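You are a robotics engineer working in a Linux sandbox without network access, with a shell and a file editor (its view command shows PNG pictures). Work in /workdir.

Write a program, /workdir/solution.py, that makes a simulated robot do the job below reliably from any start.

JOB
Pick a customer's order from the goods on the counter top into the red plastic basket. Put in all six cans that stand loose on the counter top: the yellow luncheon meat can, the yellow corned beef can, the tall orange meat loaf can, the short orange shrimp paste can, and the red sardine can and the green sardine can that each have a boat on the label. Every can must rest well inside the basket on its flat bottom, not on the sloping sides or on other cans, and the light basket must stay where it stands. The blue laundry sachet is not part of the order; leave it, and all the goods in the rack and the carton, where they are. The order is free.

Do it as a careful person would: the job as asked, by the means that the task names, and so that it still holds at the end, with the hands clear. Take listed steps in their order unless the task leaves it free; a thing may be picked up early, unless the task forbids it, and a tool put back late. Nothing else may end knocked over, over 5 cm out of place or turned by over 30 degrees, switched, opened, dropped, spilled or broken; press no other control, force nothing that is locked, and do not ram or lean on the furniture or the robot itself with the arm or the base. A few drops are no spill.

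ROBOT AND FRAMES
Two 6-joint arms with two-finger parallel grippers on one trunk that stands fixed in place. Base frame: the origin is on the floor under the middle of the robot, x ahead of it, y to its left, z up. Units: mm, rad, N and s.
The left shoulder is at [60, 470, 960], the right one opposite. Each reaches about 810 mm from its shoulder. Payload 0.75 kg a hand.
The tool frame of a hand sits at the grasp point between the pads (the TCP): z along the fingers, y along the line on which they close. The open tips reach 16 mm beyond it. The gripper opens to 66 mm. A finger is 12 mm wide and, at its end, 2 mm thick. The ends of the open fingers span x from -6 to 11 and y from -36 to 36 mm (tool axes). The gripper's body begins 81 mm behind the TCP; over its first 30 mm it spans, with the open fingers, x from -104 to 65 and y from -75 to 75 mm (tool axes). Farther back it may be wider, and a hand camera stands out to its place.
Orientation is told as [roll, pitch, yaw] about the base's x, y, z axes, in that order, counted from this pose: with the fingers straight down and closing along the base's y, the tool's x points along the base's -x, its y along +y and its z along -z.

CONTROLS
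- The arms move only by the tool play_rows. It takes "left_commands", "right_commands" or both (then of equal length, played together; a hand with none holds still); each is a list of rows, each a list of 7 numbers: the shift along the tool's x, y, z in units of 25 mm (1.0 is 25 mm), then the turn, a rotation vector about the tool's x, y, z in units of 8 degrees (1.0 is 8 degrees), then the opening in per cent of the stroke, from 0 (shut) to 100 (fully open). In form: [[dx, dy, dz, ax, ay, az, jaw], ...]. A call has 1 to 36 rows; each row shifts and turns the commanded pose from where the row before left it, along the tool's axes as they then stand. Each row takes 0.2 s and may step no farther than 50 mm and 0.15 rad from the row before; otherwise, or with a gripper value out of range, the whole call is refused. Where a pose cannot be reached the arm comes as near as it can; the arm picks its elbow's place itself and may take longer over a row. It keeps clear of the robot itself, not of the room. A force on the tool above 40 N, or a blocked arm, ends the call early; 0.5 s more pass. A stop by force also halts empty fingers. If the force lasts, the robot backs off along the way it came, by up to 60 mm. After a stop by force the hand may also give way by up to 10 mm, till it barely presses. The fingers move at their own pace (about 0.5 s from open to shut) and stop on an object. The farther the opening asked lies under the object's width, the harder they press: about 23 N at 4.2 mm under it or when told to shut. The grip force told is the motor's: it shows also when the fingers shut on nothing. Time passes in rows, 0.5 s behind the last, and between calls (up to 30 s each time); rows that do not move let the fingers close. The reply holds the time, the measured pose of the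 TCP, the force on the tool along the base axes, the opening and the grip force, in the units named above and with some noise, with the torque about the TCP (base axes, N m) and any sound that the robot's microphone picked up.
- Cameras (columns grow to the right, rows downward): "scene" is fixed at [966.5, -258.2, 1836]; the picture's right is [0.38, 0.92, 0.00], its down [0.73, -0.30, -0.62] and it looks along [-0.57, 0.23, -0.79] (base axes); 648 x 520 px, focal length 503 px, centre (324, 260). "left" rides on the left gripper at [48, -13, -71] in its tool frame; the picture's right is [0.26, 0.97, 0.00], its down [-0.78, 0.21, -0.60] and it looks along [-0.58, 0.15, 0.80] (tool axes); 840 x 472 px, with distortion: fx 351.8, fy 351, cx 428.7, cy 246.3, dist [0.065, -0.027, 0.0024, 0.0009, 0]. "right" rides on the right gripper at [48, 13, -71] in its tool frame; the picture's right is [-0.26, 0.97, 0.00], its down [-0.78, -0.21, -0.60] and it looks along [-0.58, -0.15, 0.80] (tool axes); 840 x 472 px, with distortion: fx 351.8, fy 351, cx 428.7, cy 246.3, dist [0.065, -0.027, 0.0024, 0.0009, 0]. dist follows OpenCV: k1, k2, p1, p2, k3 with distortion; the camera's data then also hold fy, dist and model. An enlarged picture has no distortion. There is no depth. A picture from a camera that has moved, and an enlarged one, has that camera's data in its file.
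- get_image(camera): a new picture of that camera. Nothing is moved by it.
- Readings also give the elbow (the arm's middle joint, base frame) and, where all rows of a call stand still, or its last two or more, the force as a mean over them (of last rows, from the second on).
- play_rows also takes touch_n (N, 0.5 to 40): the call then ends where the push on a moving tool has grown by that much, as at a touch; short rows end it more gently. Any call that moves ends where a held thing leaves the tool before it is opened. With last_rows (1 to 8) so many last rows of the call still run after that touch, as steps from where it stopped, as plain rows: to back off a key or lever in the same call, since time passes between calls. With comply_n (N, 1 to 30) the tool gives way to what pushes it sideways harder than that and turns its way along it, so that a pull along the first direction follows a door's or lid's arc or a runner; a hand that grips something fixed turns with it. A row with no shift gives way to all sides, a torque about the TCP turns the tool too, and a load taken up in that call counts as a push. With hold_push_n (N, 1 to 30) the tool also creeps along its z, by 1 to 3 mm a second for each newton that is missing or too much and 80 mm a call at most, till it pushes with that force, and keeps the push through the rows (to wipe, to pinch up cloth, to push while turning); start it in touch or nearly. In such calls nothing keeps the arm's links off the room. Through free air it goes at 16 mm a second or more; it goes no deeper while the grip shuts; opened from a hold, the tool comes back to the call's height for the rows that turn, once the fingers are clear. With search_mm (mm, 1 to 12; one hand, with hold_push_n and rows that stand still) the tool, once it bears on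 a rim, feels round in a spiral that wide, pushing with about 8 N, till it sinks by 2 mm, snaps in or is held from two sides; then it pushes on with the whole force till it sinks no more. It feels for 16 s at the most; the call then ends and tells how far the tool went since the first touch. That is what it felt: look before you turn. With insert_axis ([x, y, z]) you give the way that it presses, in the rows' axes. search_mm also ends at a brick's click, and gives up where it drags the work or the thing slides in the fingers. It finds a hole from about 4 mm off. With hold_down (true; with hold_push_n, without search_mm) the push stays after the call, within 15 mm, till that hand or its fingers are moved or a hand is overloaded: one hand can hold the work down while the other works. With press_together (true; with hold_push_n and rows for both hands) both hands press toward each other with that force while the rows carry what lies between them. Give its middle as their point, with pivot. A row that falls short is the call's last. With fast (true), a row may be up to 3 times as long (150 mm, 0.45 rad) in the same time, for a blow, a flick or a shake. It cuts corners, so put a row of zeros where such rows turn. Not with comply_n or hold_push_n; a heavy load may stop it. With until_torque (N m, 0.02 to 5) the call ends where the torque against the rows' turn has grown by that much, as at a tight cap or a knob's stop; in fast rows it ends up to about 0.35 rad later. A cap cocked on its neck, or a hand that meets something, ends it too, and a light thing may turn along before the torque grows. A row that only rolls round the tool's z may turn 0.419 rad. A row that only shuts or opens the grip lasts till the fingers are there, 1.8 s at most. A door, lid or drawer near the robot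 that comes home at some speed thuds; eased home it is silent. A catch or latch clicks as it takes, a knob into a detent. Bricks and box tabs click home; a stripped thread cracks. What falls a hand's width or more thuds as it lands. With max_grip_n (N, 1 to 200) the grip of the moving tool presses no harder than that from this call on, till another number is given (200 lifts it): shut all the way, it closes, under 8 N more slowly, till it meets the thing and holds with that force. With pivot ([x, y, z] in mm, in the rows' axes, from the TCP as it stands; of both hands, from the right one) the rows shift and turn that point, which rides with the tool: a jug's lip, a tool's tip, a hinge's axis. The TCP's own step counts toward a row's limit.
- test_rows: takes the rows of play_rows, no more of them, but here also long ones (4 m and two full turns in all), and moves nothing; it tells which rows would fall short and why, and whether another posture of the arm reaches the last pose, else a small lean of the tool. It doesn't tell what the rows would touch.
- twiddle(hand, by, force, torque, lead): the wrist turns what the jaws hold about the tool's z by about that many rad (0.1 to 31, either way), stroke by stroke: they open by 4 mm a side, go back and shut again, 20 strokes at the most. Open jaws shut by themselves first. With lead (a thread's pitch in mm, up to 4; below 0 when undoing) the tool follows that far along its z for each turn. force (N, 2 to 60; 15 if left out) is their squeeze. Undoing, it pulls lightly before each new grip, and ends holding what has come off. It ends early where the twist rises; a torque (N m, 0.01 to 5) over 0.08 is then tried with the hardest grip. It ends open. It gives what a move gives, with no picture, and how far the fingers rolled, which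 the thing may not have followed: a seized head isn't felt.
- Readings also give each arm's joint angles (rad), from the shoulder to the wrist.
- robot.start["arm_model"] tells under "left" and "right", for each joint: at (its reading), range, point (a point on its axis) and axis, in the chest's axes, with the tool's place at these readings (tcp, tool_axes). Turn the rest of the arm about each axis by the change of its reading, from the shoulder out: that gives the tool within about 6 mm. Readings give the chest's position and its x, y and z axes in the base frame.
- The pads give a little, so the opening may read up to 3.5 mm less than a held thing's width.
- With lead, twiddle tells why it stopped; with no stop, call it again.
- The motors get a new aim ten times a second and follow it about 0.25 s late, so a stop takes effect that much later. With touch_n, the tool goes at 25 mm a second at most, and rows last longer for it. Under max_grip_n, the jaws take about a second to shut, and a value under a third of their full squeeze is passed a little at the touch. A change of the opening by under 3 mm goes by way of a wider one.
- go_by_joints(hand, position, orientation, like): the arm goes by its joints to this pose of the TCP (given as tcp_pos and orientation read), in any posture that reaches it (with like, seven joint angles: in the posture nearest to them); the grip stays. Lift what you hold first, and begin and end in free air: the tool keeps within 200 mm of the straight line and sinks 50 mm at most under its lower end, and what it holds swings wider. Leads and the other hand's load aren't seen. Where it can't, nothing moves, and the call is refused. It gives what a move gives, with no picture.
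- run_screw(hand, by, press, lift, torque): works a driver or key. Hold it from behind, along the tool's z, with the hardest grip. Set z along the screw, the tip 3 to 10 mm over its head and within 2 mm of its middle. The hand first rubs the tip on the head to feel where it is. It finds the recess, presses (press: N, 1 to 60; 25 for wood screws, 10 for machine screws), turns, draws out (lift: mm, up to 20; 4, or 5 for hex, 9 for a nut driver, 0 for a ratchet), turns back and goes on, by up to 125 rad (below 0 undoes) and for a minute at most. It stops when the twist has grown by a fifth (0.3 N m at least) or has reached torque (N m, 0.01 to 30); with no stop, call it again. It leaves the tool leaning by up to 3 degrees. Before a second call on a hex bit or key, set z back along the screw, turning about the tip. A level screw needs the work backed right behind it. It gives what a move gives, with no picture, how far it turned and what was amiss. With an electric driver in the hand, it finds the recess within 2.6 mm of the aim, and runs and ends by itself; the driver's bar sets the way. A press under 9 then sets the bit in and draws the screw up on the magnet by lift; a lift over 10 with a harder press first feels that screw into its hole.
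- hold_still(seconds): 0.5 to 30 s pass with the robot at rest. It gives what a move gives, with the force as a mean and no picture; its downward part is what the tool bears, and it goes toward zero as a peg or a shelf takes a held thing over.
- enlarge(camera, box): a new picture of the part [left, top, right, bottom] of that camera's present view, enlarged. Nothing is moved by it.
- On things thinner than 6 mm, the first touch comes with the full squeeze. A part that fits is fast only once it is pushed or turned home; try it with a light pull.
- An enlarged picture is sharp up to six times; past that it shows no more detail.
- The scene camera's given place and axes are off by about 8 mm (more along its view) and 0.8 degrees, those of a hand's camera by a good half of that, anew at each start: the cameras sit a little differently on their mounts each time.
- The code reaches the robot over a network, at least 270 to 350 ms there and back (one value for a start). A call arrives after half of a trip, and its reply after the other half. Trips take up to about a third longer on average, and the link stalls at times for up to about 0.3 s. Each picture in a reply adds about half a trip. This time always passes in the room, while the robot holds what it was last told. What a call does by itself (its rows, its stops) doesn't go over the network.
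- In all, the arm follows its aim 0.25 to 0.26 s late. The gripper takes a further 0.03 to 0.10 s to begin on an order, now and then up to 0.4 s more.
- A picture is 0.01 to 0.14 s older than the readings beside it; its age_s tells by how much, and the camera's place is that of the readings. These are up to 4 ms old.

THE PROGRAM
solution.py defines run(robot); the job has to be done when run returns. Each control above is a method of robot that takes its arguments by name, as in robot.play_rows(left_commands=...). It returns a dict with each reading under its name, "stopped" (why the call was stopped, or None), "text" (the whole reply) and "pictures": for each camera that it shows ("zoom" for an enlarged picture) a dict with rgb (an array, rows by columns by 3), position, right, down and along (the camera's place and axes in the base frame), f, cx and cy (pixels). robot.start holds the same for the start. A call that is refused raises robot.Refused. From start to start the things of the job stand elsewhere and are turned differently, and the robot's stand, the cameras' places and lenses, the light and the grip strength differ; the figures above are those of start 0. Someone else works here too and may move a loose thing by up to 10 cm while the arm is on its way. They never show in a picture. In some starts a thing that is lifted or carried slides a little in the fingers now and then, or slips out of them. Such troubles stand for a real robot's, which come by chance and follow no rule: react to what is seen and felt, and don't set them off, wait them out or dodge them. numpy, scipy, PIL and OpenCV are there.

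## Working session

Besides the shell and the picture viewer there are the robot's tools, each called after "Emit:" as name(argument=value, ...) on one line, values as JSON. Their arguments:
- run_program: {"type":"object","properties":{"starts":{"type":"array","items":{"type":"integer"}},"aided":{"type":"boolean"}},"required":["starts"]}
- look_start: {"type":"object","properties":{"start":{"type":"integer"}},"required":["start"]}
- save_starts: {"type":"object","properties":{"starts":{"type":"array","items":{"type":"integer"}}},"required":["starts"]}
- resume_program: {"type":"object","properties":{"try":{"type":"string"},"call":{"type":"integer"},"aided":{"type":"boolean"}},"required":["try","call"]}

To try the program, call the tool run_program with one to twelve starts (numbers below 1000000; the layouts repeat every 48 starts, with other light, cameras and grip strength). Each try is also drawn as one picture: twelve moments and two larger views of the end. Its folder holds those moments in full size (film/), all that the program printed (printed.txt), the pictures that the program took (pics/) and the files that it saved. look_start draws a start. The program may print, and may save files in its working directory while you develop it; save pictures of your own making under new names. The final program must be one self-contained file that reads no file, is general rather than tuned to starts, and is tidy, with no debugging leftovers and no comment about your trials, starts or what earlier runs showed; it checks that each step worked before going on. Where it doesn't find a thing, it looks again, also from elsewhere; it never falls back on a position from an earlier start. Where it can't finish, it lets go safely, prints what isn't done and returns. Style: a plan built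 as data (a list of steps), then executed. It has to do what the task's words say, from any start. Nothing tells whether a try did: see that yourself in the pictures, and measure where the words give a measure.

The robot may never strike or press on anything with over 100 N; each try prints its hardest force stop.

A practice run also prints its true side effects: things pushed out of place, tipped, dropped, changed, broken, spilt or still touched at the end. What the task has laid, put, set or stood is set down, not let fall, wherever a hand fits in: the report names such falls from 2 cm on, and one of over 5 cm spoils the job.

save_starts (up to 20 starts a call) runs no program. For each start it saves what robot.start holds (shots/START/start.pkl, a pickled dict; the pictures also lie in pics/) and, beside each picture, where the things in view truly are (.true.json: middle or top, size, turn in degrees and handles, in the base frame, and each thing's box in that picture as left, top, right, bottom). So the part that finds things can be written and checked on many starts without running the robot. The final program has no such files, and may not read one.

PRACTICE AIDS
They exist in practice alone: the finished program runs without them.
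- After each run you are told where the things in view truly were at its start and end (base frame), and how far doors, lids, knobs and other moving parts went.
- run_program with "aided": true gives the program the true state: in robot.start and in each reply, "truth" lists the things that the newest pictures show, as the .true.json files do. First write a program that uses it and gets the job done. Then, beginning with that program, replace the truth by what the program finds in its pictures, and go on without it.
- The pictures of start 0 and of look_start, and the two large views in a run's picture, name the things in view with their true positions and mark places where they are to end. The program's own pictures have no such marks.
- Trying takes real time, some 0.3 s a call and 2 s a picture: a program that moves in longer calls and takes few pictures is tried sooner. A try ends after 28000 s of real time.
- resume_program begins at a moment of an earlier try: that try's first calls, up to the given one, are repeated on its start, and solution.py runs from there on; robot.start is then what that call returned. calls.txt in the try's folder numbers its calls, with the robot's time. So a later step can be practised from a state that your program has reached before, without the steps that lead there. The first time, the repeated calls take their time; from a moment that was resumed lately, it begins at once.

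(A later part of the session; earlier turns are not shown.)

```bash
        """Sets the command to the pose that is read, so that later rows start from a known one."""
        self.command, self.wish = read_pose(self.reading, self.hand), self.unwound(tool_angles(self.axes), self.tcp)
        self.pose, self.bends, self.lag = (self.tcp, self.wish), self.hinges(*self.command)[0], np.zeros(2)
        with suppress(self.robot.Refused):
            self.reading = self.robot.go_by_joints(
                hand=self.hand, position=self.tcp.tolist(), orientation=self.read("orientation").tolist(),
                like=self.read("joint angles").tolist())

    def hinges(self, tcp, axes):
        """The angles of shoulder and elbow in a pose, the elbow's place and the axis of both."""
        elbow, wrist, side = posture(self.hand, tcp, axes)
        upper, fore = (np.arctan2(dot(np.cross(UP, link), side), link[2]) for link in (elbow, wrist - elbow))
        return np.array([upper, (fore - upper) % (2 * np.pi)]), SHOULDER[self.hand] + elbow, side

    def leaning_out(self, place, angles):
        """The pose that has the point at a place, leaning out no more than the reach needs."""
        yaw, tilt, roll = angles
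        tilts = tilt + np.radians(np.arange(0, 25, 0.25)) * np.sign(np.cos(yaw - bearing(self.hand, place)) + tilt)
        axes = tool_axes(yaw, tilts, roll)
        tcps = place - axes @ self.point
        wrists = posture(self.hand, tcps, axes @ self.twist.T)[1]
        best = np.maximum(length(wrists), REACH).argmin()
        excess = max(length(wrists[best]) - REACH - 4, 0)
        return tcps[best] - excess * unit(wrists[best]), np.array([yaw, tilts[best], roll])

    def path(self, place, angles, speed):
        """Poses on the way to a place, one for each row. A long way is an arc round the shoulder."""
        shoulder, start = SHOULDER[self.hand][:2], self.aim
        polar = [(length(end[:2] - shoulder), bearing(self.hand, end), end[2]) for end in (start, place)]
        far = length(np.subtract(*polar) * (1, max(polar)[0], 1))
        share = np.linspace(0, 1, int(max(far / (0.2 * speed), length(angles - self.wish) / 0.09)) + 2)[1:, None]
        share -= 0.5 * np.sin(2 * np.pi * share) / (2 * np.pi)
        out, way, z = (polar[0] + share * np.subtract(polar[1], polar[0])).T
        places = at_height(shoulder + out[:, None] * heading(way), z) if far > 130 else start + share * (place - start)
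        return [self.leaning_out(*pose) for pose in zip(places, self.wish + share * (angles - self.wish))]

    def leading(self, tcp, angles):
        """The command for a pose. Shoulder and elbow trail theirs, by more when they lift."""
        axes = tool_axes(*angles) @ self.twist.T
        bends, elbow, side = self.hinges(tcp, axes)
        reach = length(tcp[:2] - SHOULDER[self.hand][:2]) / 1000
        least = np.array([0.003, 0.0]) + self.holds() * reach * np.array([0.012, 0.006])
        most = least + (0.007 + 0.06 * reach, 0.014)
        self.bends, self.lag = bends, np.clip(self.lag - 10 * (bends - self.bends), least, most)
        for centre, lag in ((elbow, self.lag[1]), (SHOULDER[self.hand], self.lag[0])):
            lift = rotation(-lag * side)
            tcp, axes = centre + lift @ (tcp - centre), lift @ axes
        return tcp, axes

    def rows_to(self, pose):
        (tcp, axes), self.command, self.pose = self.command, self.leading(*pose), pose
        shift, turn = self.command[0] - tcp, Rotation.from_matrix(axes.T @ self.command[1]).as_rotvec()
        parts = int(max(length(shift) / 48, length(turn) / 0.145)) + 1
        return [np.r_[(axes @ rotation(turn * k / parts)).T @ shift / parts / 25, turn / parts / np.radians(8),
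                      100 * self.opening / STROKE].tolist() for k in range(parts)]

    def play(self, poses):
        """Plays the poses as rows; returns why the arm stopped early, or None."""
        rows = [row for pose in poses for row in self.rows_to(pose)]
        for first in range(0, len(rows), 36):
            try:
                self.reading = self.robot.play_rows(**{f"{self.hand}_commands": rows[first:first + 36]})
                stopped = self.reading["stopped"] or next((key for key in self.reading if "out of reach" in key), None)
            except self.robot.Refused as refusal:
                stopped = str(refusal)
            if stopped:
                self.start_afresh()
                return stopped
        return None

    def grip(self, opening):
        self.opening, self.point, self.load_axis = opening, np.zeros(3), np.zeros(3)
        if self.play([self.pose] * 2):
            self.play([self.pose] * 2)

    def go(self, place, angles=None, speed=150):
        """Moves the steered point. At full stretch friction alone can stop the arm, so there it goes on."""
        angles = self.wish if angles is None else self.unwound(angles, place)
        holding, nearest, patience = self.holds(), np.inf, 3
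        while patience:
            poses, self.wish = self.path(place, angles, speed), angles
            stopped = self.play(poses)
            if holding and not self.holds():
                raise Trouble("the can slipped out of the fingers")
            gap = length(place - self.place) + 100 * length(angles - self.wish)
            if not stopped or gap < 10:
                self.wish = angles
                return
            patience = patience - (gap > nearest - 8) if self.span > REACH - 25 else 0
            nearest, speed = min(nearest, gap), min(speed, 60)
        raise Trouble(f"the {self.hand} arm was stopped: {stopped}")

    def creep(self, place, angles=None, speed=45):
        """A short move near things, aimed off by what the arm missed last time."""
        self.go(place + np.clip(self.aim - self.place, -5, 5), angles, speed)

    def rise(self, z):
        """Straight up, till the readings show that height."""
        for _ in range(3):
            if self.place[2] < z - 6:
                self.go(self.aim + UP * (z - self.place[2]), speed=90)

    def overlook(self, point, z):
        """Holds the open hand at a height, with a point in the clear part of its camera's picture."""
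        yaw, tilts = bearing(self.hand, point), np.arange(-0.3, 0.9, 0.02)
        axes = tool_axes(yaw, tilts)
        camera = axes @ CAMERA
        back = (z + camera[:, 2] - point[2]) * np.tan(tilts + 0.42)
        tcps = at_height(point[:2] - back[:, None] * heading(yaw) - camera[:, :2], z)
        cramped = dot(tcps[:, :2] - SHOULDER[self.hand][:2], heading(yaw)) < 215
        best = (abs(tilts - 0.3) + np.maximum(stretch(self.hand, tcps, axes) - REACH + 25, 0) + 100 * cramped).argmin()
        self.go(tcps[best], np.array([yaw, tilts[best], 0]), speed=220)

    def park(self):
        """Up and aside, over the robot's own base and out of the scene camera's way."""
        self.rise(self.clear_z(self.wish) + 25)
        yaw = -1.45 if self.hand == "left" else 1.45
        self.go(np.r_[SHOULDER[self.hand][:2] + 215 * heading(yaw), PARK_Z], np.array([yaw, 0.1, 0]), speed=220)
        self.start_afresh()


E
cat > src/p5_job.py <<'E'
# ---------------------------------------------------------------- the job

LOOKOUTS = grid((380, 600), (50, 300, -200, 550, -450))
MOST_MOVES = 24


class Picker:
    def __init__(self, robot):
        self.rng = np.random.default_rng(0)
        self.arms = {hand: Arm(robot, hand) for hand in HANDS}
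        self.eyes = Eyes(robot, self.arms, self.rng)
        self.scene = None
        self.phantoms = []          # cans that the scene camera seemed to show and a hand did not find
        self.lost = 0               # how many cans a whole look round did not find

    def look_at(self, xy, hand=None):
        """A hand's view of a place from high up; the hand is parked again."""
        arm = self.arms[hand or min(HANDS, key=lambda hand: length(xy - SHOULDER[hand][:2]))]
        try:
            arm.overlook(at_height(xy, RIM_Z), LOOK_Z)
            if self.scene and length(xy - self.scene.basket[:2]) < 1:
                return self.eyes.calibrate(arm, self.scene.basket)
            return self.eyes.level_view(arm)[0]
        finally:
            arm.park()

    def find_fixtures(self):
        """Finds the basket, the carton and the sachet, and matches both hands to the scene camera."""
        view = self.eyes.scene_view()
        pose = find_basket(view, 12, self.rng)
        if pose is not None:
            self.eyes.shift[2] -= pose[3]
            view.position[2] -= pose[3]
        for xy in LOOKOUTS:
            if pose is None:
                pose = find_basket(self.look_at(xy), 5, self.rng)
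        if pose is None:
            raise Trouble("the basket was not found")
        self.scene = Scene(pose[:3], [])
        views = [view] + [self.look_at(pose[:2], hand) for hand in HANDS]
        if self.eyes.follow_basket(self.eyes.scene_view(sharp=False), self.scene) is not self.scene:
            raise Trouble("the basket has been moved")
        common = np.mean(list(self.eyes.drift.values()), 0)
        for place in (self.eyes.shift, *(view.position for view in views)):
            place += common
        self.eyes.drift = {hand: drift - common for hand, drift in self.eyes.drift.items()}
        self.scene = Scene(pose[:3] + common, [], find_carton(views, self.rng), find_sachet(view))

    def search(self, view, sightings, phantoms=()):
        """Adds what a view shows of the cans that have not been seen for sure."""
        for finder in (known_cans, standing_cans, lying_cans):
            sure = choose(sightings, SURE)
            kinds = set(lacking(old.can for old in sure))
            for new in finder(view, self.scene, kinds, self.rng) if kinds else ():
                if not any(new.clashes(old) for old in sure) and all(length(new.can.lid - can.lid) > 20 for can in phantoms):
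                    sightings.append(new)

    def leads(self, sightings):
        """Places worth a closer look, the likeliest first."""
        sure, seen = choose(sightings, SURE), choose(sightings, SEEN)
        kinds = lacking(old.can for old in sure)
        cans = [can for can in self.scene.cans + self.phantoms if can.kind in kinds
                and all(length(can.xy - old.can.xy) > CAN_R for old in sure)]
        cans += [new.can for new in choose(sightings, GLIMPSED)[len(sure):]]
        places = [self.scene.basket[:2] if can.in_basket else can.xy for can in cans]
        return places + [self.scene.basket[:2], *LOOKOUTS] * (len(seen) + self.lost < len(ORDER))

    def survey(self):
        """Brings the scene up to date. Where the scene camera leaves doubt, the hands look too."""
        view, sightings, visited = self.eyes.scene_view(), [], []
        self.scene = self.eyes.follow_basket(view, self.scene)
        self.search(view, sightings, self.phantoms)
        while len(visited) < 16:
            places = [xy for xy in self.leads(sightings) if all(length(xy - old) > 45 for old in visited)]
            if not places:
                break
            visited.append(places[0])
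            with suppress(Trouble):
                self.search(self.look_at(places[0]), sightings)
        cans = [new.can for new in choose(sightings, SEEN)]
        self.scene, self.lost = replace(self.scene, cans=cans), len(lacking(cans))
        if self.scene.bounds is None:
            spots = [can.xy for can in cans] + [xy for xy in [self.scene.sachet] if xy is not None]
            outline = np.vstack([oval(self.scene.basket, FLOOR_AXES, 24), *(oval(xy, CAN_R, 12) for xy in spots)])
            self.scene.bounds = cv2.convexHull(np.float32(outline))

    def approach(self, arm, move):
        """Sets the open fingers round a can, guided by the hand's camera; returns its foot and axis."""
        can, drift = self.scene.nearest(move.can), self.eyes.drift[arm.hand]
        arm.overlook(can.middle + drift + UP * (can.top - can.middle[2]) / 2, PARK_Z - 15)
        lid, axis = self.eyes.locate(arm, can, can.lid + drift, can.axis, 11)
        self.eyes.check_unmoved(self.scene.swapping(can))

        def pose(standoff):
            angles = move.pick + (0 if can.upright else wrap(np.arctan2(axis[1], axis[0]) - move.can.lying), 0, 0)
            fingers = tool_axes(*angles)[:, 2]
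            return lid - move.depth * axis + standoff * (-fingers if move.slanting else unit(2 * UP - fingers)), angles

        entry, angles = pose(90 if move.slanting else 70)
        arm.go(at_height(entry[:2], max(entry[2], arm.clear_z(angles))), angles, speed=120)
        if entry[2] < arm.aim[2] - 3:
            arm.go(entry, speed=80)
        standoff = outside = 55 if move.slanting else 45
        for attempt in range(9):
            with suppress(Stopped):
                arm.creep(*pose(standoff))
            lid, axis = self.eyes.locate(arm, can, lid, axis, 4 if attempt else 7)
            miss = pose(standoff)[0] - arm.place
            aside, ease = abs(dot(miss, arm.axes[:, 1])), 0.25 * attempt
            if standoff and aside < 2.5 + ease and length(miss) < 9:
                standoff = 0
            elif not standoff and aside < 3.5 + ease / 2 and length(miss) < 5.5 + ease:
                return lid - can.height * axis, axis
            elif aside > 5.5 or length(miss) > 15:
                standoff = outside
        raise Trouble(f"the fingers could not be set round the {can.kind} can")

    def take(self, arm, move, foot, axis):
        arm.grip(0)
        if not arm.holds() or arm.read("grip_width") < 2 * CAN_R - 4:
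            arm.grip(STROKE)
            raise Trouble(f"the fingers missed the {move.can.kind} can")
        arm.bear(foot, axis)
        if not move.drawn:
            arm.rise(arm.clear_z(arm.wish))
            self.eyes.follow_load(arm, move.can)

    def carry(self, arm, move, foot):
        """Takes the held can over the place for its foot, with its axis as it is to be there."""
        axes = tool_axes(*move.place)
        angles = tool_angles(turning(axes @ arm.load_axis, move.goal.axis) @ axes)
        z = max(arm.clear_z(arm.wish), arm.clear_z(angles))
        arm.rise(z)
        arm.go(at_height(foot[:2], z), angles, speed=110)
        self.eyes.follow_load(arm, move.can)

    def lower(self, arm, move, foot):
        """Sets the held can down and opens; returns the can as it then stands."""
        goal = move.goal
        heights = (HANDLE_Z + 5, HANDLE_Z - 25) * goal.in_basket + (foot[2] + 16,) * (not move.drawn)
        for z in heights:
            arm.creep(at_height(foot[:2], z + (z > foot[2] + 16) * (foot[2] - goal.ground)))
            if arm.place[2] > arm.aim[2] + 16:
                raise Trouble(f"the {goal.kind} can landed on something")
        if heights:
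            self.eyes.follow_load(arm, goal)
            with suppress(Stopped):
                arm.creep(foot - 6 * UP, speed=25)
        else:
            arm.creep(at_height(foot[:2], arm.aim[2]), speed=30)
        if arm.place[2] > foot[2] + 14:
            raise Trouble(f"the {goal.kind} can did not come down")
        standing = replace(goal, xy=goal.xy + (arm.place - foot)[:2])
        arm.grip(RELEASE if goal.in_basket else STROKE)
        return standing

    def withdraw(self, arm, move):
        """Takes the open hand back the way it came, and parks it."""
        if move.slanting and arm.tcp[2] < arm.clear_z(arm.wish) - 10:
            with suppress(Stopped):
                arm.go(arm.aim - 80 * arm.axes[:, 2], speed=60)
        arm.rise(arm.clear_z(arm.wish) + 10)
        arm.opening = STROKE
        arm.park()

    def put_back(self, arm, move, foot):
        """Lets go safely of a can that cannot go to its goal: where it came from, else on a free spot."""
        back = replace(move, goal=replace(move.can, packed=False), place=move.pick)
        spots = open_spots(self.scene.swapping(move.can), 8)
        for xy in [move.can.xy] + sorted(spots, key=lambda xy: length(xy - move.can.xy))[:2]:
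            back = back if xy is move.can.xy else replace(back, goal=replace(back.goal, xy=xy, in_basket=False))
            with suppress(Trouble):
                place = foot + at_height(xy - move.can.xy, 0)
                if not move.drawn:
                    self.carry(arm, back, place)
                return self.lower(arm, back, place)
            if not arm.holds():
                break
        with suppress(Trouble):
            if arm.holds():
                arm.go(at_height(arm.aim[:2], foot[2]), speed=25)
        return None

    def carry_out(self, move):
        """Does one move of the plan and notes where its can then is; tells whether it went as planned."""
        arm, can, foot, done = self.arms[move.hand], self.scene.nearest(move.can), None, False
        try:
            foot, axis = self.approach(arm, move)
            self.take(arm, move, foot, axis)
            shift = foot - can.foot if move.drawn else self.eyes.drift[arm.hand]
            if not move.drawn:
                self.carry(arm, move, move.goal.foot + shift)
                self.eyes.check_unmoved(self.scene.swapping(can))
            can, done = self.lower(arm, move, move.goal.foot + shift), True
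        except Trouble as trouble:
            print(f"Trouble: {trouble}.")
            if isinstance(trouble, NotThere):
                self.phantoms.append(can)
            if arm.holds():
                can = self.put_back(arm, move, foot) or can
            if arm.opening == 0:
                can = replace(can, xy=arm.place[:2], in_basket=False, packed=False)
                arm.grip(STROKE)
        self.scene = self.scene.swapping(move.can, can)
        self.withdraw(arm, move)
        return done

    def work(self):
        for arm in self.arms.values():
            arm.park()
        for patience in (2, 1, 0):
            try:
                self.find_fixtures()
                break
            except Trouble:
                self.scene = None
                if not patience:
                    raise
        plan, foreseen = [], None
        self.survey()
        for _ in range(MOST_MOVES):
            if not plan or not self.scene.matches(foreseen):
                plan, foreseen = make_plan(self.scene, self.rng), self.scene
            if not plan:
                break
            move = plan.pop(0)
            if self.carry_out(move):
                foreseen = foreseen.swapping(move.can, move.goal)
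            else:
                plan = []
            self.survey()

    def report(self):
        cans = self.scene.cans if self.scene else []
        for kind in lacking(cans):
            print(f"Not done: the {kind} can was not found.")
        for can in (can for can in cans if not can.packed):
            print(f"Not done: the {can.kind} can could not be stood in the basket.")


def run(robot):
    picker = Picker(robot)
    try:
        picker.work()
    except Trouble as trouble:
        print(f"Given up: {trouble}.")
    picker.report()
E
python3 - <<'E'
p='/workdir/src/p0_head.py'; s=open(p).read()
s=s.replace('''class NotThere(Trouble):
    """A can is not where it was taken to be."""
''','''class Stopped(Trouble):
    """An arm did not get to the end of a move."""


class NotThere(Trouble):
    """A thing is not where it was taken to be."""
''')
s=s.replace('''UP = np.array''','''CAMERA = np.array([48, 0, -71])     # in the tool frame
PARK_Z, LOOK_Z = 1120.0, 1165.0     # of the TCP
UP = np.array''').replace("from copy import copy\n","").replace("combinations, product","product")
open(p,'w').write(s)
p='/workdir/src/p4_arm.py'; s=open(p).read()
s=s.replace('raise Trouble(f"the {self.hand} arm was stopped','raise Stopped(f"the {self.hand} arm was stopped')
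open(p,'w').write(s)
E
sh build.sh; python3 -c "import main"; wc main.py
```

```text
 1608  9502 77367 main.py
```

```bash
cd /workdir && ls && wc -l src/*.py && cat build.sh use.sh && cat src/p0_head.py src/p1_geom.py
```

```text
__pycache__
aid.py
build.sh
dev.py
exp1.py
exp2.py
kin.py
lib.py
main.py
mont.py
mot.py
pics
runs
shots
showlog.py
solution.py
src
src_old
start0
t
t1.py
t2.py
t3.py
t4.py
tplan.py
use.sh
v
vis.py
  149 src/p0_head.py
  191 src/p1_geom.py
  189 src/p2a_plan.py
  114 src/p2b_awkward.py
  202 src/p3a_view.py
  228 src/p3b_find.py
  103 src/p3c_eyes.py
  185 src/p4_arm.py
  247 src/p5_job.py
 1608 total
cd /workdir; cat src/p*.py > main.py
printf "import sys\nsys.path.insert(0,'/workdir')\nfrom $1 import run\n" > /workdir/solution.py
"""Picks the six loose cans from the counter top into the red basket.

The counter is surveyed in pictures, a list of moves is planned from a model of
the arms and hands, and the moves are carried out one by one under the eye of
the hand cameras. The counter is surveyed again after every move; where it is
not as the plan expects, the rest is planned anew from what is seen.
"""
from collections import Counter
from contextlib import suppress
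from dataclasses import dataclass, replace
from functools import lru_cache, partial
from itertools import product

import cv2
import numpy as np
from scipy.spatial.transform import Rotation

# Sizes, in mm.
COUNTER_Z = 920.0
CAN_R = 27.0
TALL, SHORT = 87.5, 54.0
FLOOR_Z = COUNTER_Z + 3.0           # the basket's flat bottom
FLOOR_AXES = (123.0, 91.0)
RIM_AXES = (134.3, 99.5)
RIM_R = 3.5
RIM_Z = COUNTER_Z + 86.0
HANDLE_AXES = (133.0, 95.0)         # the handle lies folded on one half of the rim
HANDLE_Z = RIM_Z + 8.0
CARTON_HALF = (95.0, 125.0)
CARTON_Z = COUNTER_Z + 103.0
SIDE_FLAP, FRONT_FLAP = 95.0, 36.0  # how far they stand out

SHOULDER = {"left": np.array([60.0, 470.0, 960.0]), "right": np.array([60.0, -470.0, 960.0])}
HANDS = tuple(SHOULDER)
ARM = 605.8                         # shoulder to wrist, stretched
REACH = 594.0                       # as far as it is stretched here
HAND = 200.0                        # wrist to TCP
STROKE = 66.0
GRIP_DEPTH = 14.0                   # of the TCP under the lid
CAMERA = np.array([48, 0, -71])     # in the tool frame
PARK_Z, LOOK_Z = 1120.0, 1165.0     # of the TCP
UP = np.array([0.0, 0.0, 1.0])

ORDER = ("yellow", "yellow", "orange", "short", "red", "green")


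@dataclass(eq=False)
class Can:
    """A can on the counter or in the basket; if it lies, `lying` is the heading from foot to lid."""
    kind: str
    xy: np.ndarray
    in_basket: bool = False
    lying: float = None
    packed: bool = False            # set down on the basket's flat bottom
    ends_known: bool = False        # the pull tab has shown which end is the lid

    @property
    def upright(self):
        return self.lying is None

    @property
    def colour(self):
        return "orange" if self.kind == "short" else self.kind

    @property
    def height(self):
        return SHORT if self.kind == "short" else TALL

    @property
    def ground(self):
        return FLOOR_Z if self.in_basket else COUNTER_Z

    @property
    def top(self):
        return self.ground + (self.height if self.upright else 2 * CAN_R)

    @property
    def middle(self):
        return at_height(self.xy, (self.ground + self.top) / 2)

    @property
    def axis(self):
        return UP if self.upright else at_height(heading(self.lying), 0)

    @property
    def lid(self):
        return self.middle + self.axis * self.height / 2

    @property
    def foot(self):
        return self.middle - self.axis * self.height / 2


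@dataclass
class Scene:
    """What stands on the counter. The basket is (x, y, yaw); `bounds` outlines known counter."""
    basket: np.ndarray
    cans: list
    carton: np.ndarray = None
    sachet: np.ndarray = None
    bounds: np.ndarray = None

    def nearest(self, can):
        return min(self.cans, key=lambda other: length(other.xy - can.xy))

    def swapping(self, can, *others):
        """The scene without a can, or with another in its stead."""
        gone = self.nearest(can)
        return replace(self, cans=[other for other in self.cans if other is not gone] + list(others))

    def matches(self, other):
        return (len(self.cans) == len(other.cans) and (self.basket == other.basket).all()
                and all(length(other.nearest(can).lid - can.lid) < 5 for can in self.cans))


def lacking(cans):
    """The kinds in the order that some cans do not make up."""
    return list((Counter(ORDER) - Counter(can.kind for can in cans)).elements())


@dataclass
class Move:
    """One step of the plan: a hand takes a can and sets it down as `goal`.

    `pick` and `place` are the hand's yaw, tilt and roll. The hand comes from above, or,
    if `slanting`, along its fingers. A can that is `drawn` stays on the counter all the way.
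    """
    hand: str
    can: Can
    pick: np.ndarray
    goal: Can
    place: np.ndarray
    depth: float = GRIP_DEPTH
    slanting: bool = False
    drawn: bool = False


class Trouble(Exception):
    """A step did not go as planned."""


class Stopped(Trouble):
    """An arm did not get to the end of a move."""


class NotThere(Trouble):
    """A thing is not where it was taken to be."""


# ---------------------------------------------------------------- geometry

def heading(yaw):
    return np.stack([np.cos(yaw), np.sin(yaw)], -1)


def turned(xy, yaw):
    x, y, c, s = xy[..., 0], xy[..., 1], np.cos(yaw), np.sin(yaw)
    return np.stack([c * x - s * y, s * x + c * y], -1)


def at_height(xy, z):
    xy = np.asarray(xy, float)
    return np.concatenate([xy, np.broadcast_to(z, xy.shape[:-1])[..., None]], -1)


def length(v):
    return np.linalg.norm(v, axis=-1)


def unit(v):
    return v / np.maximum(length(v), 1e-9)[..., None]


def dot(a, b):
    return (a * b).sum(-1)


def wrap(angle):
    return (angle + np.pi) % (2 * np.pi) - np.pi


def rotation(vector):
    return Rotation.from_rotvec(vector).as_matrix()


def turning(a, b):
    """The least rotation that takes one direction to another."""
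    return rotation(unit(np.cross(a, b)) * np.arccos(np.clip(dot(a, b), -1, 1))[..., None])


def grid(*ranges):
    """All combinations of some ranges, one to a row."""
    return np.stack(np.meshgrid(*ranges, indexing="ij"), -1).reshape(-1, len(ranges)).astype(float)


def line(a, b, count):
    share = np.linspace(0, 1, count)[:, None]
    return np.asarray(a)[..., None, :] * (1 - share) + np.asarray(b)[..., None, :] * share


def oval(pose, axes, count):
    """Points round an oval at (x, y) or (x, y, yaw)."""
    ring = heading(np.linspace(0, 2 * np.pi, count, endpoint=False)) * axes
    return pose[..., None, :2] + turned(ring, pose[..., 2:3].sum(-1, keepdims=True))


def depth_inside(pose, axes, xy):
    """How far points lie inside an oval (negative outside)."""
    local = turned(xy - pose[:2], -pose[2]) / axes
    return np.sign(1 - length(local)) * length(xy[..., None, :] - oval(pose, axes, 180)).min(-1)


def tool_axes(yaw, tilt, roll=0.0):
    """The fingers lean by `tilt` from straight down toward `yaw`; without roll they close level."""
    angles = np.stack(np.broadcast_arrays(roll, -tilt, yaw), -1)
    matrices = Rotation.from_euler("xyz", angles.reshape(-1, 3)).as_matrix()
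    return matrices.reshape(angles.shape + (3,)) * (-1, 1, -1)


def tool_angles(axes):
    return Rotation.from_matrix(axes * (-1, 1, -1)).as_euler("xyz")[..., ::-1] * (1, -1, 1)


def bearing(hand, xy):
    offset = xy[..., :2] - SHOULDER[hand][:2]
    return np.arctan2(offset[..., 1], offset[..., 0])


def posture(hand, tcp, axes):
    """The elbow's and the wrist's place from the shoulder, and the level axis that the arm bends about."""
    wrist = tcp - HAND * axes[..., 2] - SHOULDER[hand]
    side = unit(np.cross(UP, wrist))
    sag = np.sqrt(np.maximum(ARM ** 2 - dot(wrist, wrist), 0))[..., None]
    return (wrist + sag * np.cross(unit(wrist), side)) / 2, wrist, side


def stretch(hand, tcp, axes):
    """Shoulder-to-wrist distance of a pose; beyond reach where a wrist joint would be cramped."""
    elbow, wrist, side = posture(hand, tcp, axes)
    forearm = unit(wrist - elbow)
    bend, hinge = dot(forearm, axes[..., 2]), unit(np.cross(forearm, axes[..., 2]))
    good = ((length(wrist[..., :2]) > 110) & (bend < 0.96) & (bend > -0.53)
            & (dot(hinge, side) > -0.2) & (dot(hinge, axes[..., 1]) > -0.85))
    return np.where(good, length(wrist), 2 * ARM)


@lru_cache(None)
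def hand_points(opening, spacing):
    """Points on the skin of a hand, in its tool frame."""
    boxes = [((-55, -75, -110), (25, 75, -81)),         # body
             ((40, -27, -90), (65, 27, -66)),           # camera, of either hand
             ((-104, -25, -140), (-55, 25, -88)),       # block on the far side
             ((-35, -35, -235), (35, 35, -110))]        # wrist
    for z, side in product(np.arange(16, -81, -spacing), (-1, 1)):
        grown = min((16 - z) / 66, 1)
        boxes.append(((-6 - 18 * grown, side * opening / 2, z),
                      (11 + 16 * grown, side * (opening / 2 + 2.5 + 22 * grown), z)))
    skins = []
    for low, high in boxes:
        points = grid(*(np.linspace(a, b, int(np.ceil(abs(b - a) / spacing)) + 1) for a, b in zip(low, high)))
        skins.append(points[((points == low) | (points == high)).any(1)])
    return np.vstack(skins)


GAP_CELL, GAP_HALF = 2.0, 120


@lru_cache(None)
def underside(tilt, opening):
    """Height of a hand's underside over the TCP, as a map seen from above."""
    points = hand_points(opening, 1.4) @ tool_axes(0, tilt).T
    cell = np.clip(np.rint(points[:, :2] / GAP_CELL).astype(int) + GAP_HALF, 0, 2 * GAP_HALF)
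    heights = np.full((2 * GAP_HALF + 1,) * 2, 1e3)
    np.minimum.at(heights, tuple(cell.T), points[:, 2])
    return heights


@lru_cache(None)
def gap_table(tilt, opening, radius, rise):
    """Gap between a hand and a post whose top is `rise` over the TCP, by the post's place.

    Parts far from the TCP count as larger, since the hand's lean is not known well.
    """
    heights = underside(tilt, opening)
    table = np.full(heights.shape, 60.0, np.float32)
    for above in range(-24, 41, 2):
        solid = (heights <= rise + above).astype(np.uint8)
        if solid.any():
            outside, inside = (cv2.distanceTransform(m, cv2.DIST_L2, 5) for m in (1 - solid, solid))
            aside = (outside - np.maximum(inside - 1, 0)) * GAP_CELL - radius
            table = np.minimum(table, corner_gap(aside, above))
    far = length(np.moveaxis(np.indices(table.shape), 0, -1) - GAP_HALF) * GAP_CELL
    return table - (0.05 * np.maximum(far - radius - 40, 0)).astype(np.float32)


def corner_gap(a, b):
    """Distance from a solid's corner, given the distances from its two faces."""
    return np.hypot(np.maximum(a, 0), np.maximum(b, 0)) + np.minimum(np.maximum(a, b), 0)


def hand_gap(xy, z, yaw, tilt, opening, posts, radius, top):
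    """Smallest gap between a hand that comes down to (xy, z) and a set of like posts."""
    table = gap_table(float(tilt), opening, radius, round(top - z))
    local = turned((posts - xy[..., None, :]).astype(np.float32), np.float32(-yaw))
    cell = np.clip(np.rint(local / GAP_CELL).astype(int) + GAP_HALF, 0, 2 * GAP_HALF)
    return table[cell[..., 0], cell[..., 1]].min(-1)


def carton_posts(carton):
    """The outline of the carton with its open flaps, seen from above."""
    x, y = CARTON_HALF
    half = np.array([(x, y + SIDE_FLAP), (-x, y + SIDE_FLAP), (-x, y), (-x - FRONT_FLAP, y)])
    corners = np.vstack([half, half[::-1] * (1, -1)])
    return carton + np.vstack([np.linspace(a, b, int(length(b - a) / 8) + 2) for a, b in zip(corners, corners[1:])])


def carton_gap(carton, points):
    """Distance of points from the carton: its box with the hanging front flap, and its level side flaps."""
    (x, y), (dx, dy, z) = CARTON_HALF, np.moveaxis(points - at_height(carton, CARTON_Z), -1, 0)
    box = corner_gap(corner_gap(abs(dx + FRONT_FLAP / 2) - x - FRONT_FLAP / 2, abs(dy) - y), z)
    flaps = corner_gap(corner_gap(abs(dx) - x, abs(dy) - y - SIDE_FLAP), abs(z + 6) - 6)
    return np.minimum(box, flaps)


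def clearance(scene, points):
    """Distance of points from the basket, the carton and the cans."""
    z = points[..., 2]
    axes = np.add(FLOOR_AXES, np.clip((z[..., None] - FLOOR_Z) / (RIM_Z - FLOOR_Z), 0, 1) * np.subtract(RIM_AXES, FLOOR_AXES))
    local = turned(points[..., :2] - scene.basket[:2], -scene.basket[2]) / axes
    wall = (length(local) - 1) / np.maximum(length(unit(local) / axes), 1e-3)
    gap = corner_gap(abs(wall) - RIM_R, z - HANDLE_Z)
    if scene.carton is not None:
        gap = np.minimum(gap, carton_gap(scene.carton, points))
    for can in scene.cans:
        along = dot(points - can.middle, can.axis)
        across = length(points - can.middle - along[..., None] * can.axis)
        gap = np.minimum(gap, corner_gap(across - CAN_R, abs(along) - can.height / 2))
    return gap
```

```bash
cd /workdir && cat src/p2a_plan.py src/p2b_awkward.py
```

```text
# ---------------------------------------------------------------- planning

TILTS = np.radians([10, 20, 28, 35, 41, 47, 53])
YAWS = np.radians(np.arange(-120, 121, 10))
RELEASE = 60.0              # opening for letting go in the basket
HOVER_Z = CARTON_Z + 14     # of a carried can's foot
SLOT_CELL = 3.0
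RELAY_COST = 0.25
TOO_RISKY = 1.5             # the cost of a grip that would overlap something by a few mm
HOPELESS = 100.0


def risk(gap):
    return np.exp(np.minimum(-gap / 4.0, 8)).astype(np.float32)


def reach_cost(hand, xy, z, height):
    """Cost (..., tilt, yaw) of gripping at z and of holding the can high over that place."""
    xy, tilt, yaw = xy[..., None, None, :], TILTS[:, None], YAWS[None, :]
    low = stretch(hand, at_height(xy, z), tool_axes(yaw, tilt))
    arm, lean = height - GRIP_DEPTH, np.radians(10)
    high = stretch(hand, at_height(xy - heading(yaw) * arm * np.sin(lean), HOVER_Z + arm), tool_axes(yaw, tilt + lean))
    askew = abs(wrap(yaw - bearing(hand, xy)))
    return (0.3 * risk((REACH - low) * 0.5) + 0.15 * risk((REACH - high) * 0.5)
            + 0.01 * askew ** 2 + (askew > 1.7) + 0.05 * (tilt - 0.5) ** 2).astype(np.float32)


def gap_cost(xy, z, opening, posts, radius, top):
    """Cost (..., tilt, yaw) of a hand's nearness to posts."""
    gaps = [[hand_gap(xy, z, yaw, tilt, opening, posts, radius, top) for yaw in YAWS] for tilt in TILTS]
    return 0.5 * risk(np.moveaxis(np.array(gaps), (0, 1), (-2, -1)))


def counter_cost(scene, xy, height):
    """Cost (..., hand, tilt, yaw) of an open hand at a can on the counter, other cans apart."""
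    z = COUNTER_Z + height - GRIP_DEPTH
    cost = gap_cost(xy, z, STROKE, oval(scene.basket, RIM_AXES, 72), RIM_R, HANDLE_Z)
    if scene.carton is not None:
        cost = cost + gap_cost(xy, z, STROKE, carton_posts(scene.carton), 2.0, CARTON_Z)
    return np.stack([cost + reach_cost(hand, xy, z, height) for hand in HANDS], -3)


def neighbour_cost(xy, height, other):
    z = COUNTER_Z + height - GRIP_DEPTH
    return gap_cost(xy, z, STROKE, np.array([other.lid, other.foot])[:, :2], CAN_R, other.top)[..., None, :, :]


@lru_cache(None)
def packing_cost(height, other_height):
    """Cost (dx, dy, tilt, yaw) of standing a can beside another one in the basket."""
    offset = grid(np.arange(-50, 51), np.arange(-50, 51)).reshape(101, 101, 2) * SLOT_CELL
    cost = gap_cost(offset, height - GRIP_DEPTH, RELEASE, np.zeros((1, 2)), CAN_R, other_height)
    return cost + risk(length(offset) - 2 * CAN_R)[..., None, None]


def basket_cost(basket):
    """The grid of places in a basket, and the cost (place, hand, tilt, yaw) for either height."""
    cells = grid(np.arange(-32, 33), np.arange(-32, 33)).astype(int)
    wall = depth_inside(basket, FLOOR_AXES, basket[:2] + cells * SLOT_CELL) - CAN_R
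    inside = wall > 5
    index = np.where(inside, np.cumsum(inside) - 1, -1).reshape(65, 65)
    xy, costs = basket[:2] + cells[inside] * SLOT_CELL, {}
    for height in (TALL, SHORT):
        z = FLOOR_Z + height - GRIP_DEPTH
        cost = gap_cost(xy, z, RELEASE, oval(basket, RIM_AXES, 72), RIM_R, HANDLE_Z - 3)
        cost += 1.5 * risk(wall[inside])[:, None, None]
        costs[height] = np.stack([cost + reach_cost(hand, xy, z, height) for hand in HANDS], 1)
    return cells[inside], index, costs


class Planner:
    """Finds the order, hands, grips and places that keep the widest gaps all round."""

    def __init__(self, scene, cans, rng):
        self.scene, self.rng, self.cans = scene, rng, cans
        self.staying = [can for can in scene.cans if can not in cans and not can.in_basket]
        self.cells, self.index, costs = basket_cost(scene.basket)
        self.short = np.array([can.height == SHORT for can in self.cans], int)
        self.pair = np.array([[packing_cost(a, b) for b in (TALL, SHORT)] for a in (TALL, SHORT)])
        self.slot = np.array([costs[TALL], costs[SHORT]])
        for can in (can for can in scene.cans if can.in_basket):
            for end in (can.lid, can.foot)[:2 - can.upright]:
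                cell = np.rint((end[:2] - scene.basket[:2]) / SLOT_CELL).astype(int)
                dx, dy = np.clip(self.cells - cell + 50, 0, 100).T
                self.slot += self.pair[:, int(can.top < RIM_Z), dx, dy][:, :, None]
        # pick[can, cans still there as bits] is the cost (hand, tilt, yaw) of taking that can.
        count = len(self.cans)
        self.pick = np.zeros((count, 2 ** count, 2, len(TILTS), len(YAWS)), np.float32)
        for i, can in enumerate(self.cans):
            self.pick[i] = counter_cost(scene, can.xy, can.height)
            for other in self.staying:
                self.pick[i] += neighbour_cost(can.xy, can.height, other)
            for j, other in enumerate(self.cans):
                if j != i:
                    self.pick[i, np.arange(2 ** count) >> j & 1 == 1] += neighbour_cost(can.xy, can.height, other)
        self.direct = self.pick.min(-1)
        self.fetch = np.minimum(self.direct, RELAY_COST + self.direct.min((-2, -1), keepdims=True))

    def steps(self, order, slots):
        """For a batch of plans, yields each step's can, the cans left and the placing cost."""
        left = np.full(len(order), 2 ** len(self.cans) - 1)
        for k in range(len(self.cans)):
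            can, beside = order[:, k], 0
            for j in range(k):
                dx, dy = np.clip(self.cells[slots[:, k]] - self.cells[slots[:, j]] + 50, 0, 100).T
                beside = beside + self.pair[self.short[can], self.short[order[:, j]], dx, dy][:, None]
            yield can, left, self.slot[self.short[can], slots[:, k]] + beside
            left = left - 2 ** can

    def cost(self, order, slots):
        return sum((self.fetch[can, left] + place.min(-1)).min((1, 2))
                   for can, left, place in self.steps(order, slots))

    def vary(self, order, slots, spread):
        rng, rows, count = self.rng, np.arange(len(order)), len(self.cans)
        order, slots = order.copy(), slots.copy()
        a, b = rng.integers(count, size=(2, len(order)))
        for genes in (order, slots):
            swap = rows[rng.random(len(rows)) < 0.2]
            genes[swap, a[swap]], genes[swap, b[swap]] = genes[swap, b[swap]], genes[swap, a[swap]]
        jump = rng.normal(size=(*slots.shape, 2)) * (rng.random((*slots.shape, 1)) < 0.4)
        cell = np.rint(self.cells[slots] + jump * spread * rng.random((len(rows), 1, 1))).astype(int)
        moved = self.index[tuple(np.moveaxis(np.clip(cell + 32, 0, 64), -1, 0))]
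        return order, np.where(moved < 0, slots, moved)

    def search(self, tribes=300):
        """Anneals many plans side by side; the worse half gives way to the better now and then."""
        rng, count = self.rng, len(self.cans)
        order = np.argsort(rng.random((tribes, count)), 1)
        slots = rng.integers(len(self.cells), size=(tribes, count))
        cost, rounds = self.cost(order, slots), 120 * count
        for turn in range(rounds):
            heat = 1 - turn / rounds
            new_order, new_slots = self.vary(order, slots, 1.5 + 14 * heat ** 2)
            new_cost = self.cost(new_order, new_slots)
            take = new_cost < cost * np.exp(0.1 * heat * rng.exponential(size=tribes))
            order[take], slots[take], cost[take] = new_order[take], new_slots[take], new_cost[take]
            if turn % (rounds // 8) == rounds // 8 - 1:
                best = np.argsort(cost)[np.arange(tribes) % (tribes // 2)]
                order, slots, cost = order[best], slots[best], cost[best]
        best = cost.argmin()
        return order[best:best + 1], slots[best:best + 1]

    def relay(self, can, pick, place, scene):
        """A move onto a free spot of the counter, and the cost of taking the can from there."""
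        spots, spot_cost = free_spots(scene)
        cost = counter_cost(scene, spots, can.height)
        for other in scene.cans:
            cost = cost + neighbour_cost(spots, can.height, other)
        first, second = ((cost.min(-1) + end.min(-1)).reshape(len(spots), -1) for end in (pick, place))
        spot = (first.min(1) + second.min(1) + spot_cost).argmin()
        return best_move(can, pick, replace(can, xy=spots[spot]), cost[spot])[0], cost[spot]

    def plan(self):
        order, slots = self.search()
        moves, scene = [], self.scene
        for slot, (i, left, place) in zip(slots[0], self.steps(order, slots)):
            can, pick, place = self.cans[i[0]], self.pick[i[0], left[0]], place[0]
            goal = Can(can.kind, scene.basket[:2] + self.cells[slot] * SLOT_CELL, in_basket=True, packed=True)
            move, cost = best_move(can, pick, goal, place)
            steps, scene = [move], scene.swapping(can)
            if (self.fetch[i[0], left[0]] + place.min(-1)).min() < cost and len(free_spots(scene)[0]):
                first, pick = self.relay(can, pick, place, scene)
                second, relayed_cost = best_move(first.goal, pick, goal, place)
                if relayed_cost + RELAY_COST / 2 < cost:
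                    steps = [first, second]
            moves, scene = moves + steps, replace(scene, cans=scene.cans + [goal])
        return moves


def best_move(can, pick, goal, place):
    """The move that costs least, given the costs (hand, tilt, yaw) at both of its ends, and that cost."""
    total = pick.min(-1) + place.min(-1)
    hand, tilt = divmod(total.argmin(), len(TILTS))
    first, last = (np.array([YAWS[end[hand, tilt].argmin()], TILTS[tilt], 0]) for end in (pick, place))
    return Move(HANDS[hand], can, first, goal, last), total.min()


def free_spots(scene):
    """Bare places on the counter, and a cost that is least far from other things and from its bounds."""
    spots = grid(np.arange(200, 760, 12), np.arange(-560, 700, 12))
    inside = np.array([cv2.pointPolygonTest(scene.bounds, tuple(spot), True) for spot in spots]) - CAN_R
    gap = np.minimum(clearance(scene, at_height(spots, RIM_Z)), clearance(scene, at_height(spots, COUNTER_Z + CAN_R)))
    if scene.sachet is not None:
        gap = np.minimum(gap, length(spots - scene.sachet) - 50)
    free = (inside > 0) & (gap > CAN_R + 20) & (depth_inside(scene.basket, RIM_AXES, spots) < 0)
    return spots[free], 0.05 * (np.exp(-inside / 30) + np.exp((CAN_R - gap) / 40))[free]


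def slanting_cost(scene, tcp, axes, ground):
    """Cost (pose, hand) of an open hand that comes along its fingers to each of some poses."""
    tcp, fingers = np.broadcast_arrays(tcp, axes[..., 2])
    yaw, _, roll = tool_angles(axes).T
    costs = []
    for hand in HANDS:
        span = np.max([stretch(hand, tcp + way, axes) for way in (0, -90 * fingers, 50 * UP - 90 * fingers)], 0)
        askew = abs(wrap(yaw - bearing(hand, tcp)))
        costs.append(risk((REACH - span) * 0.5) + 0.01 * askew ** 2 + 0.2 * roll ** 2 + HOPELESS * (askew > 2.4))
    costs = np.stack(costs, -1)
    points = hand_points(STROKE, 9.0)
    doubt = 0.04 * np.maximum(length(points) - 40, 0)
    for i in np.flatnonzero(costs.min(-1) < TOO_RISKY):
        skin = tcp[i] + points @ axes[i].T
        gap = (skin[:, 2] - ground - doubt).min()
        if gap > 0:
            way = skin - np.array([0, 25, 55, 90])[:, None, None] * fingers[i]
            near = way[..., 2] < CARTON_Z + 30
            gap = (clearance(scene, way[near]) - np.broadcast_to(doubt, near.shape)[near]).min(initial=gap + 4)
        costs[i] += 0.5 * risk(gap) + HOPELESS * (gap < -4)
    return costs


def grips(scene, can, tilts, depths):
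    """Ways to grip a can across, best first: (cost, hand, tilt to its axis, depth, tool angles)."""
    options = grid(np.radians(np.arange(-180, 180, 10)), tilts, depths)
    axes = turning(UP, can.axis) @ tool_axes(options[:, 0], options[:, 1])
    usable = (axes[:, 2, 2] < -0.25) & (abs(axes[:, 2, 1]) < 0.55)
    options, axes = options[usable], axes[usable]
    costs = slanting_cost(scene, can.lid - options[:, 2:] * can.axis, axes, can.ground)
    order = np.unravel_index(np.argsort(costs, None)[:(costs < TOO_RISKY).sum()], costs.shape)
    return [(costs[i, hand], HANDS[hand], *options[i, 1:], tool_angles(axes[i])) for i, hand in zip(*order)]


def open_spots(scene, count):
    """A few of the freest spots, spread over the counter."""
    spots, cost = free_spots(scene)
    for _ in range(count):
        if len(spots):
            best = spots[cost.argmin()]
            yield best
            apart = length(spots - best) > 60
            spots, cost = spots[apart], cost[apart]


def stand_up(scene, can):
    """A move that stands a stray can on a free spot, or else lays it where that can be done next."""
    scene = scene.swapping(can)
    spots, yaws = np.array(list(open_spots(scene, 14))).reshape(-1, 2), np.radians(np.arange(-150, 151, 20))
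    depths = (18, 30, 44) if can.height == TALL else (20, 27)

    @lru_cache(None)
    def placing(tilt, depth, upright):
        """For either hand, the least cost of setting the can down, with its goal and tool angles."""
        spot, yaw = grid(np.arange(len(spots)), yaws).T
        xy = spots[spot.astype(int)]
        goal = Can(can.kind, xy, lying=None if upright else yaw + np.pi * (tilt < 0), ends_known=can.ends_known)
        axes = tool_axes(yaw, tilt if upright else tilt - np.sign(tilt) * np.pi / 2)
        costs = slanting_cost(scene, goal.lid - depth * goal.axis, axes, COUNTER_Z) + 0.003 * spot[:, None]
        if not upright:
            costs += np.stack([risk(450 - length(xy - SHOULDER[hand][:2])) for hand in HANDS], -1)
        return {hand: (cost.min(), replace(goal, xy=xy[i], lying=None if upright else goal.lying[i]),
                       tool_angles(axes[i])) for hand, cost, i in zip(HANDS, costs.T, costs.argmin(0))}

    ways = [(True, np.arange(17, 81, 9), TOO_RISKY / 2), (False, np.arange(45, 136, 15), TOO_RISKY)]
    for upright, tilts, best in ways[:2 - can.upright] if len(spots) else ():
        move = None
        for cost, hand, tilt, depth, pick in grips(scene, can, np.radians(np.r_[tilts, -tilts]), depths):
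            if cost < best:
                more, goal, place = placing(tilt, depth, upright)[hand]
                if cost + more < best:
                    best, move = cost + more, Move(hand, can, pick, goal, place, depth, slanting=True)
        if move:
            return move
    return None


def under_flap(scene, can, margin):
    ends = at_height(np.array([can.lid, can.foot])[:, :2], CARTON_Z)
    return scene.carton is not None and carton_gap(scene.carton, ends).min() < CAN_R + margin


def draw_out(scene, can):
    """A move that grips a can low down and draws it out from under the carton's flap."""
    scene = scene.swapping(can)
    tilts = np.arange(40, 76, 5) if can.upright else np.arange(-120, 121, 15)
    for _, hand, _, depth, pick in grips(scene, can, np.radians(tilts), (22, 30, 38, 46, 54)):
        axes, gaps = tool_axes(*pick), []
        for far in range(0, 121, 8):
            goal = replace(can, xy=can.xy - far * unit(axes[:2, 2]))
            gaps.append(clearance(scene, line(goal.foot, goal.lid, 5)[1:4]).min() - CAN_R)
            if not under_flap(scene, goal, 22):
                cost = slanting_cost(scene, goal.lid - depth * goal.axis, axes[None], COUNTER_Z)[0, HANDS.index(hand)]
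                if cost < TOO_RISKY and min(gaps) > min(gaps[0], 5) - 1:
                    return Move(hand, can, pick, goal, pick, depth, slanting=True, drawn=True)
                break
    return None


def make_plan(scene, rng):
    """The list of moves that packs the order, as far as it can be foreseen."""
    ready = []
    for can in (can for can in scene.cans if not can.packed):
        if under_flap(scene, can, 4):
            move = draw_out(scene, can)
        elif can.in_basket or not can.upright:
            move = stand_up(scene, can)
        else:
            move = ready.append(can)
        if move:
            return [move] + (make_plan(scene.swapping(can, move.goal), rng) if move.goal.upright else [])
    return Planner(scene, ready, rng).plan() if ready else []
```

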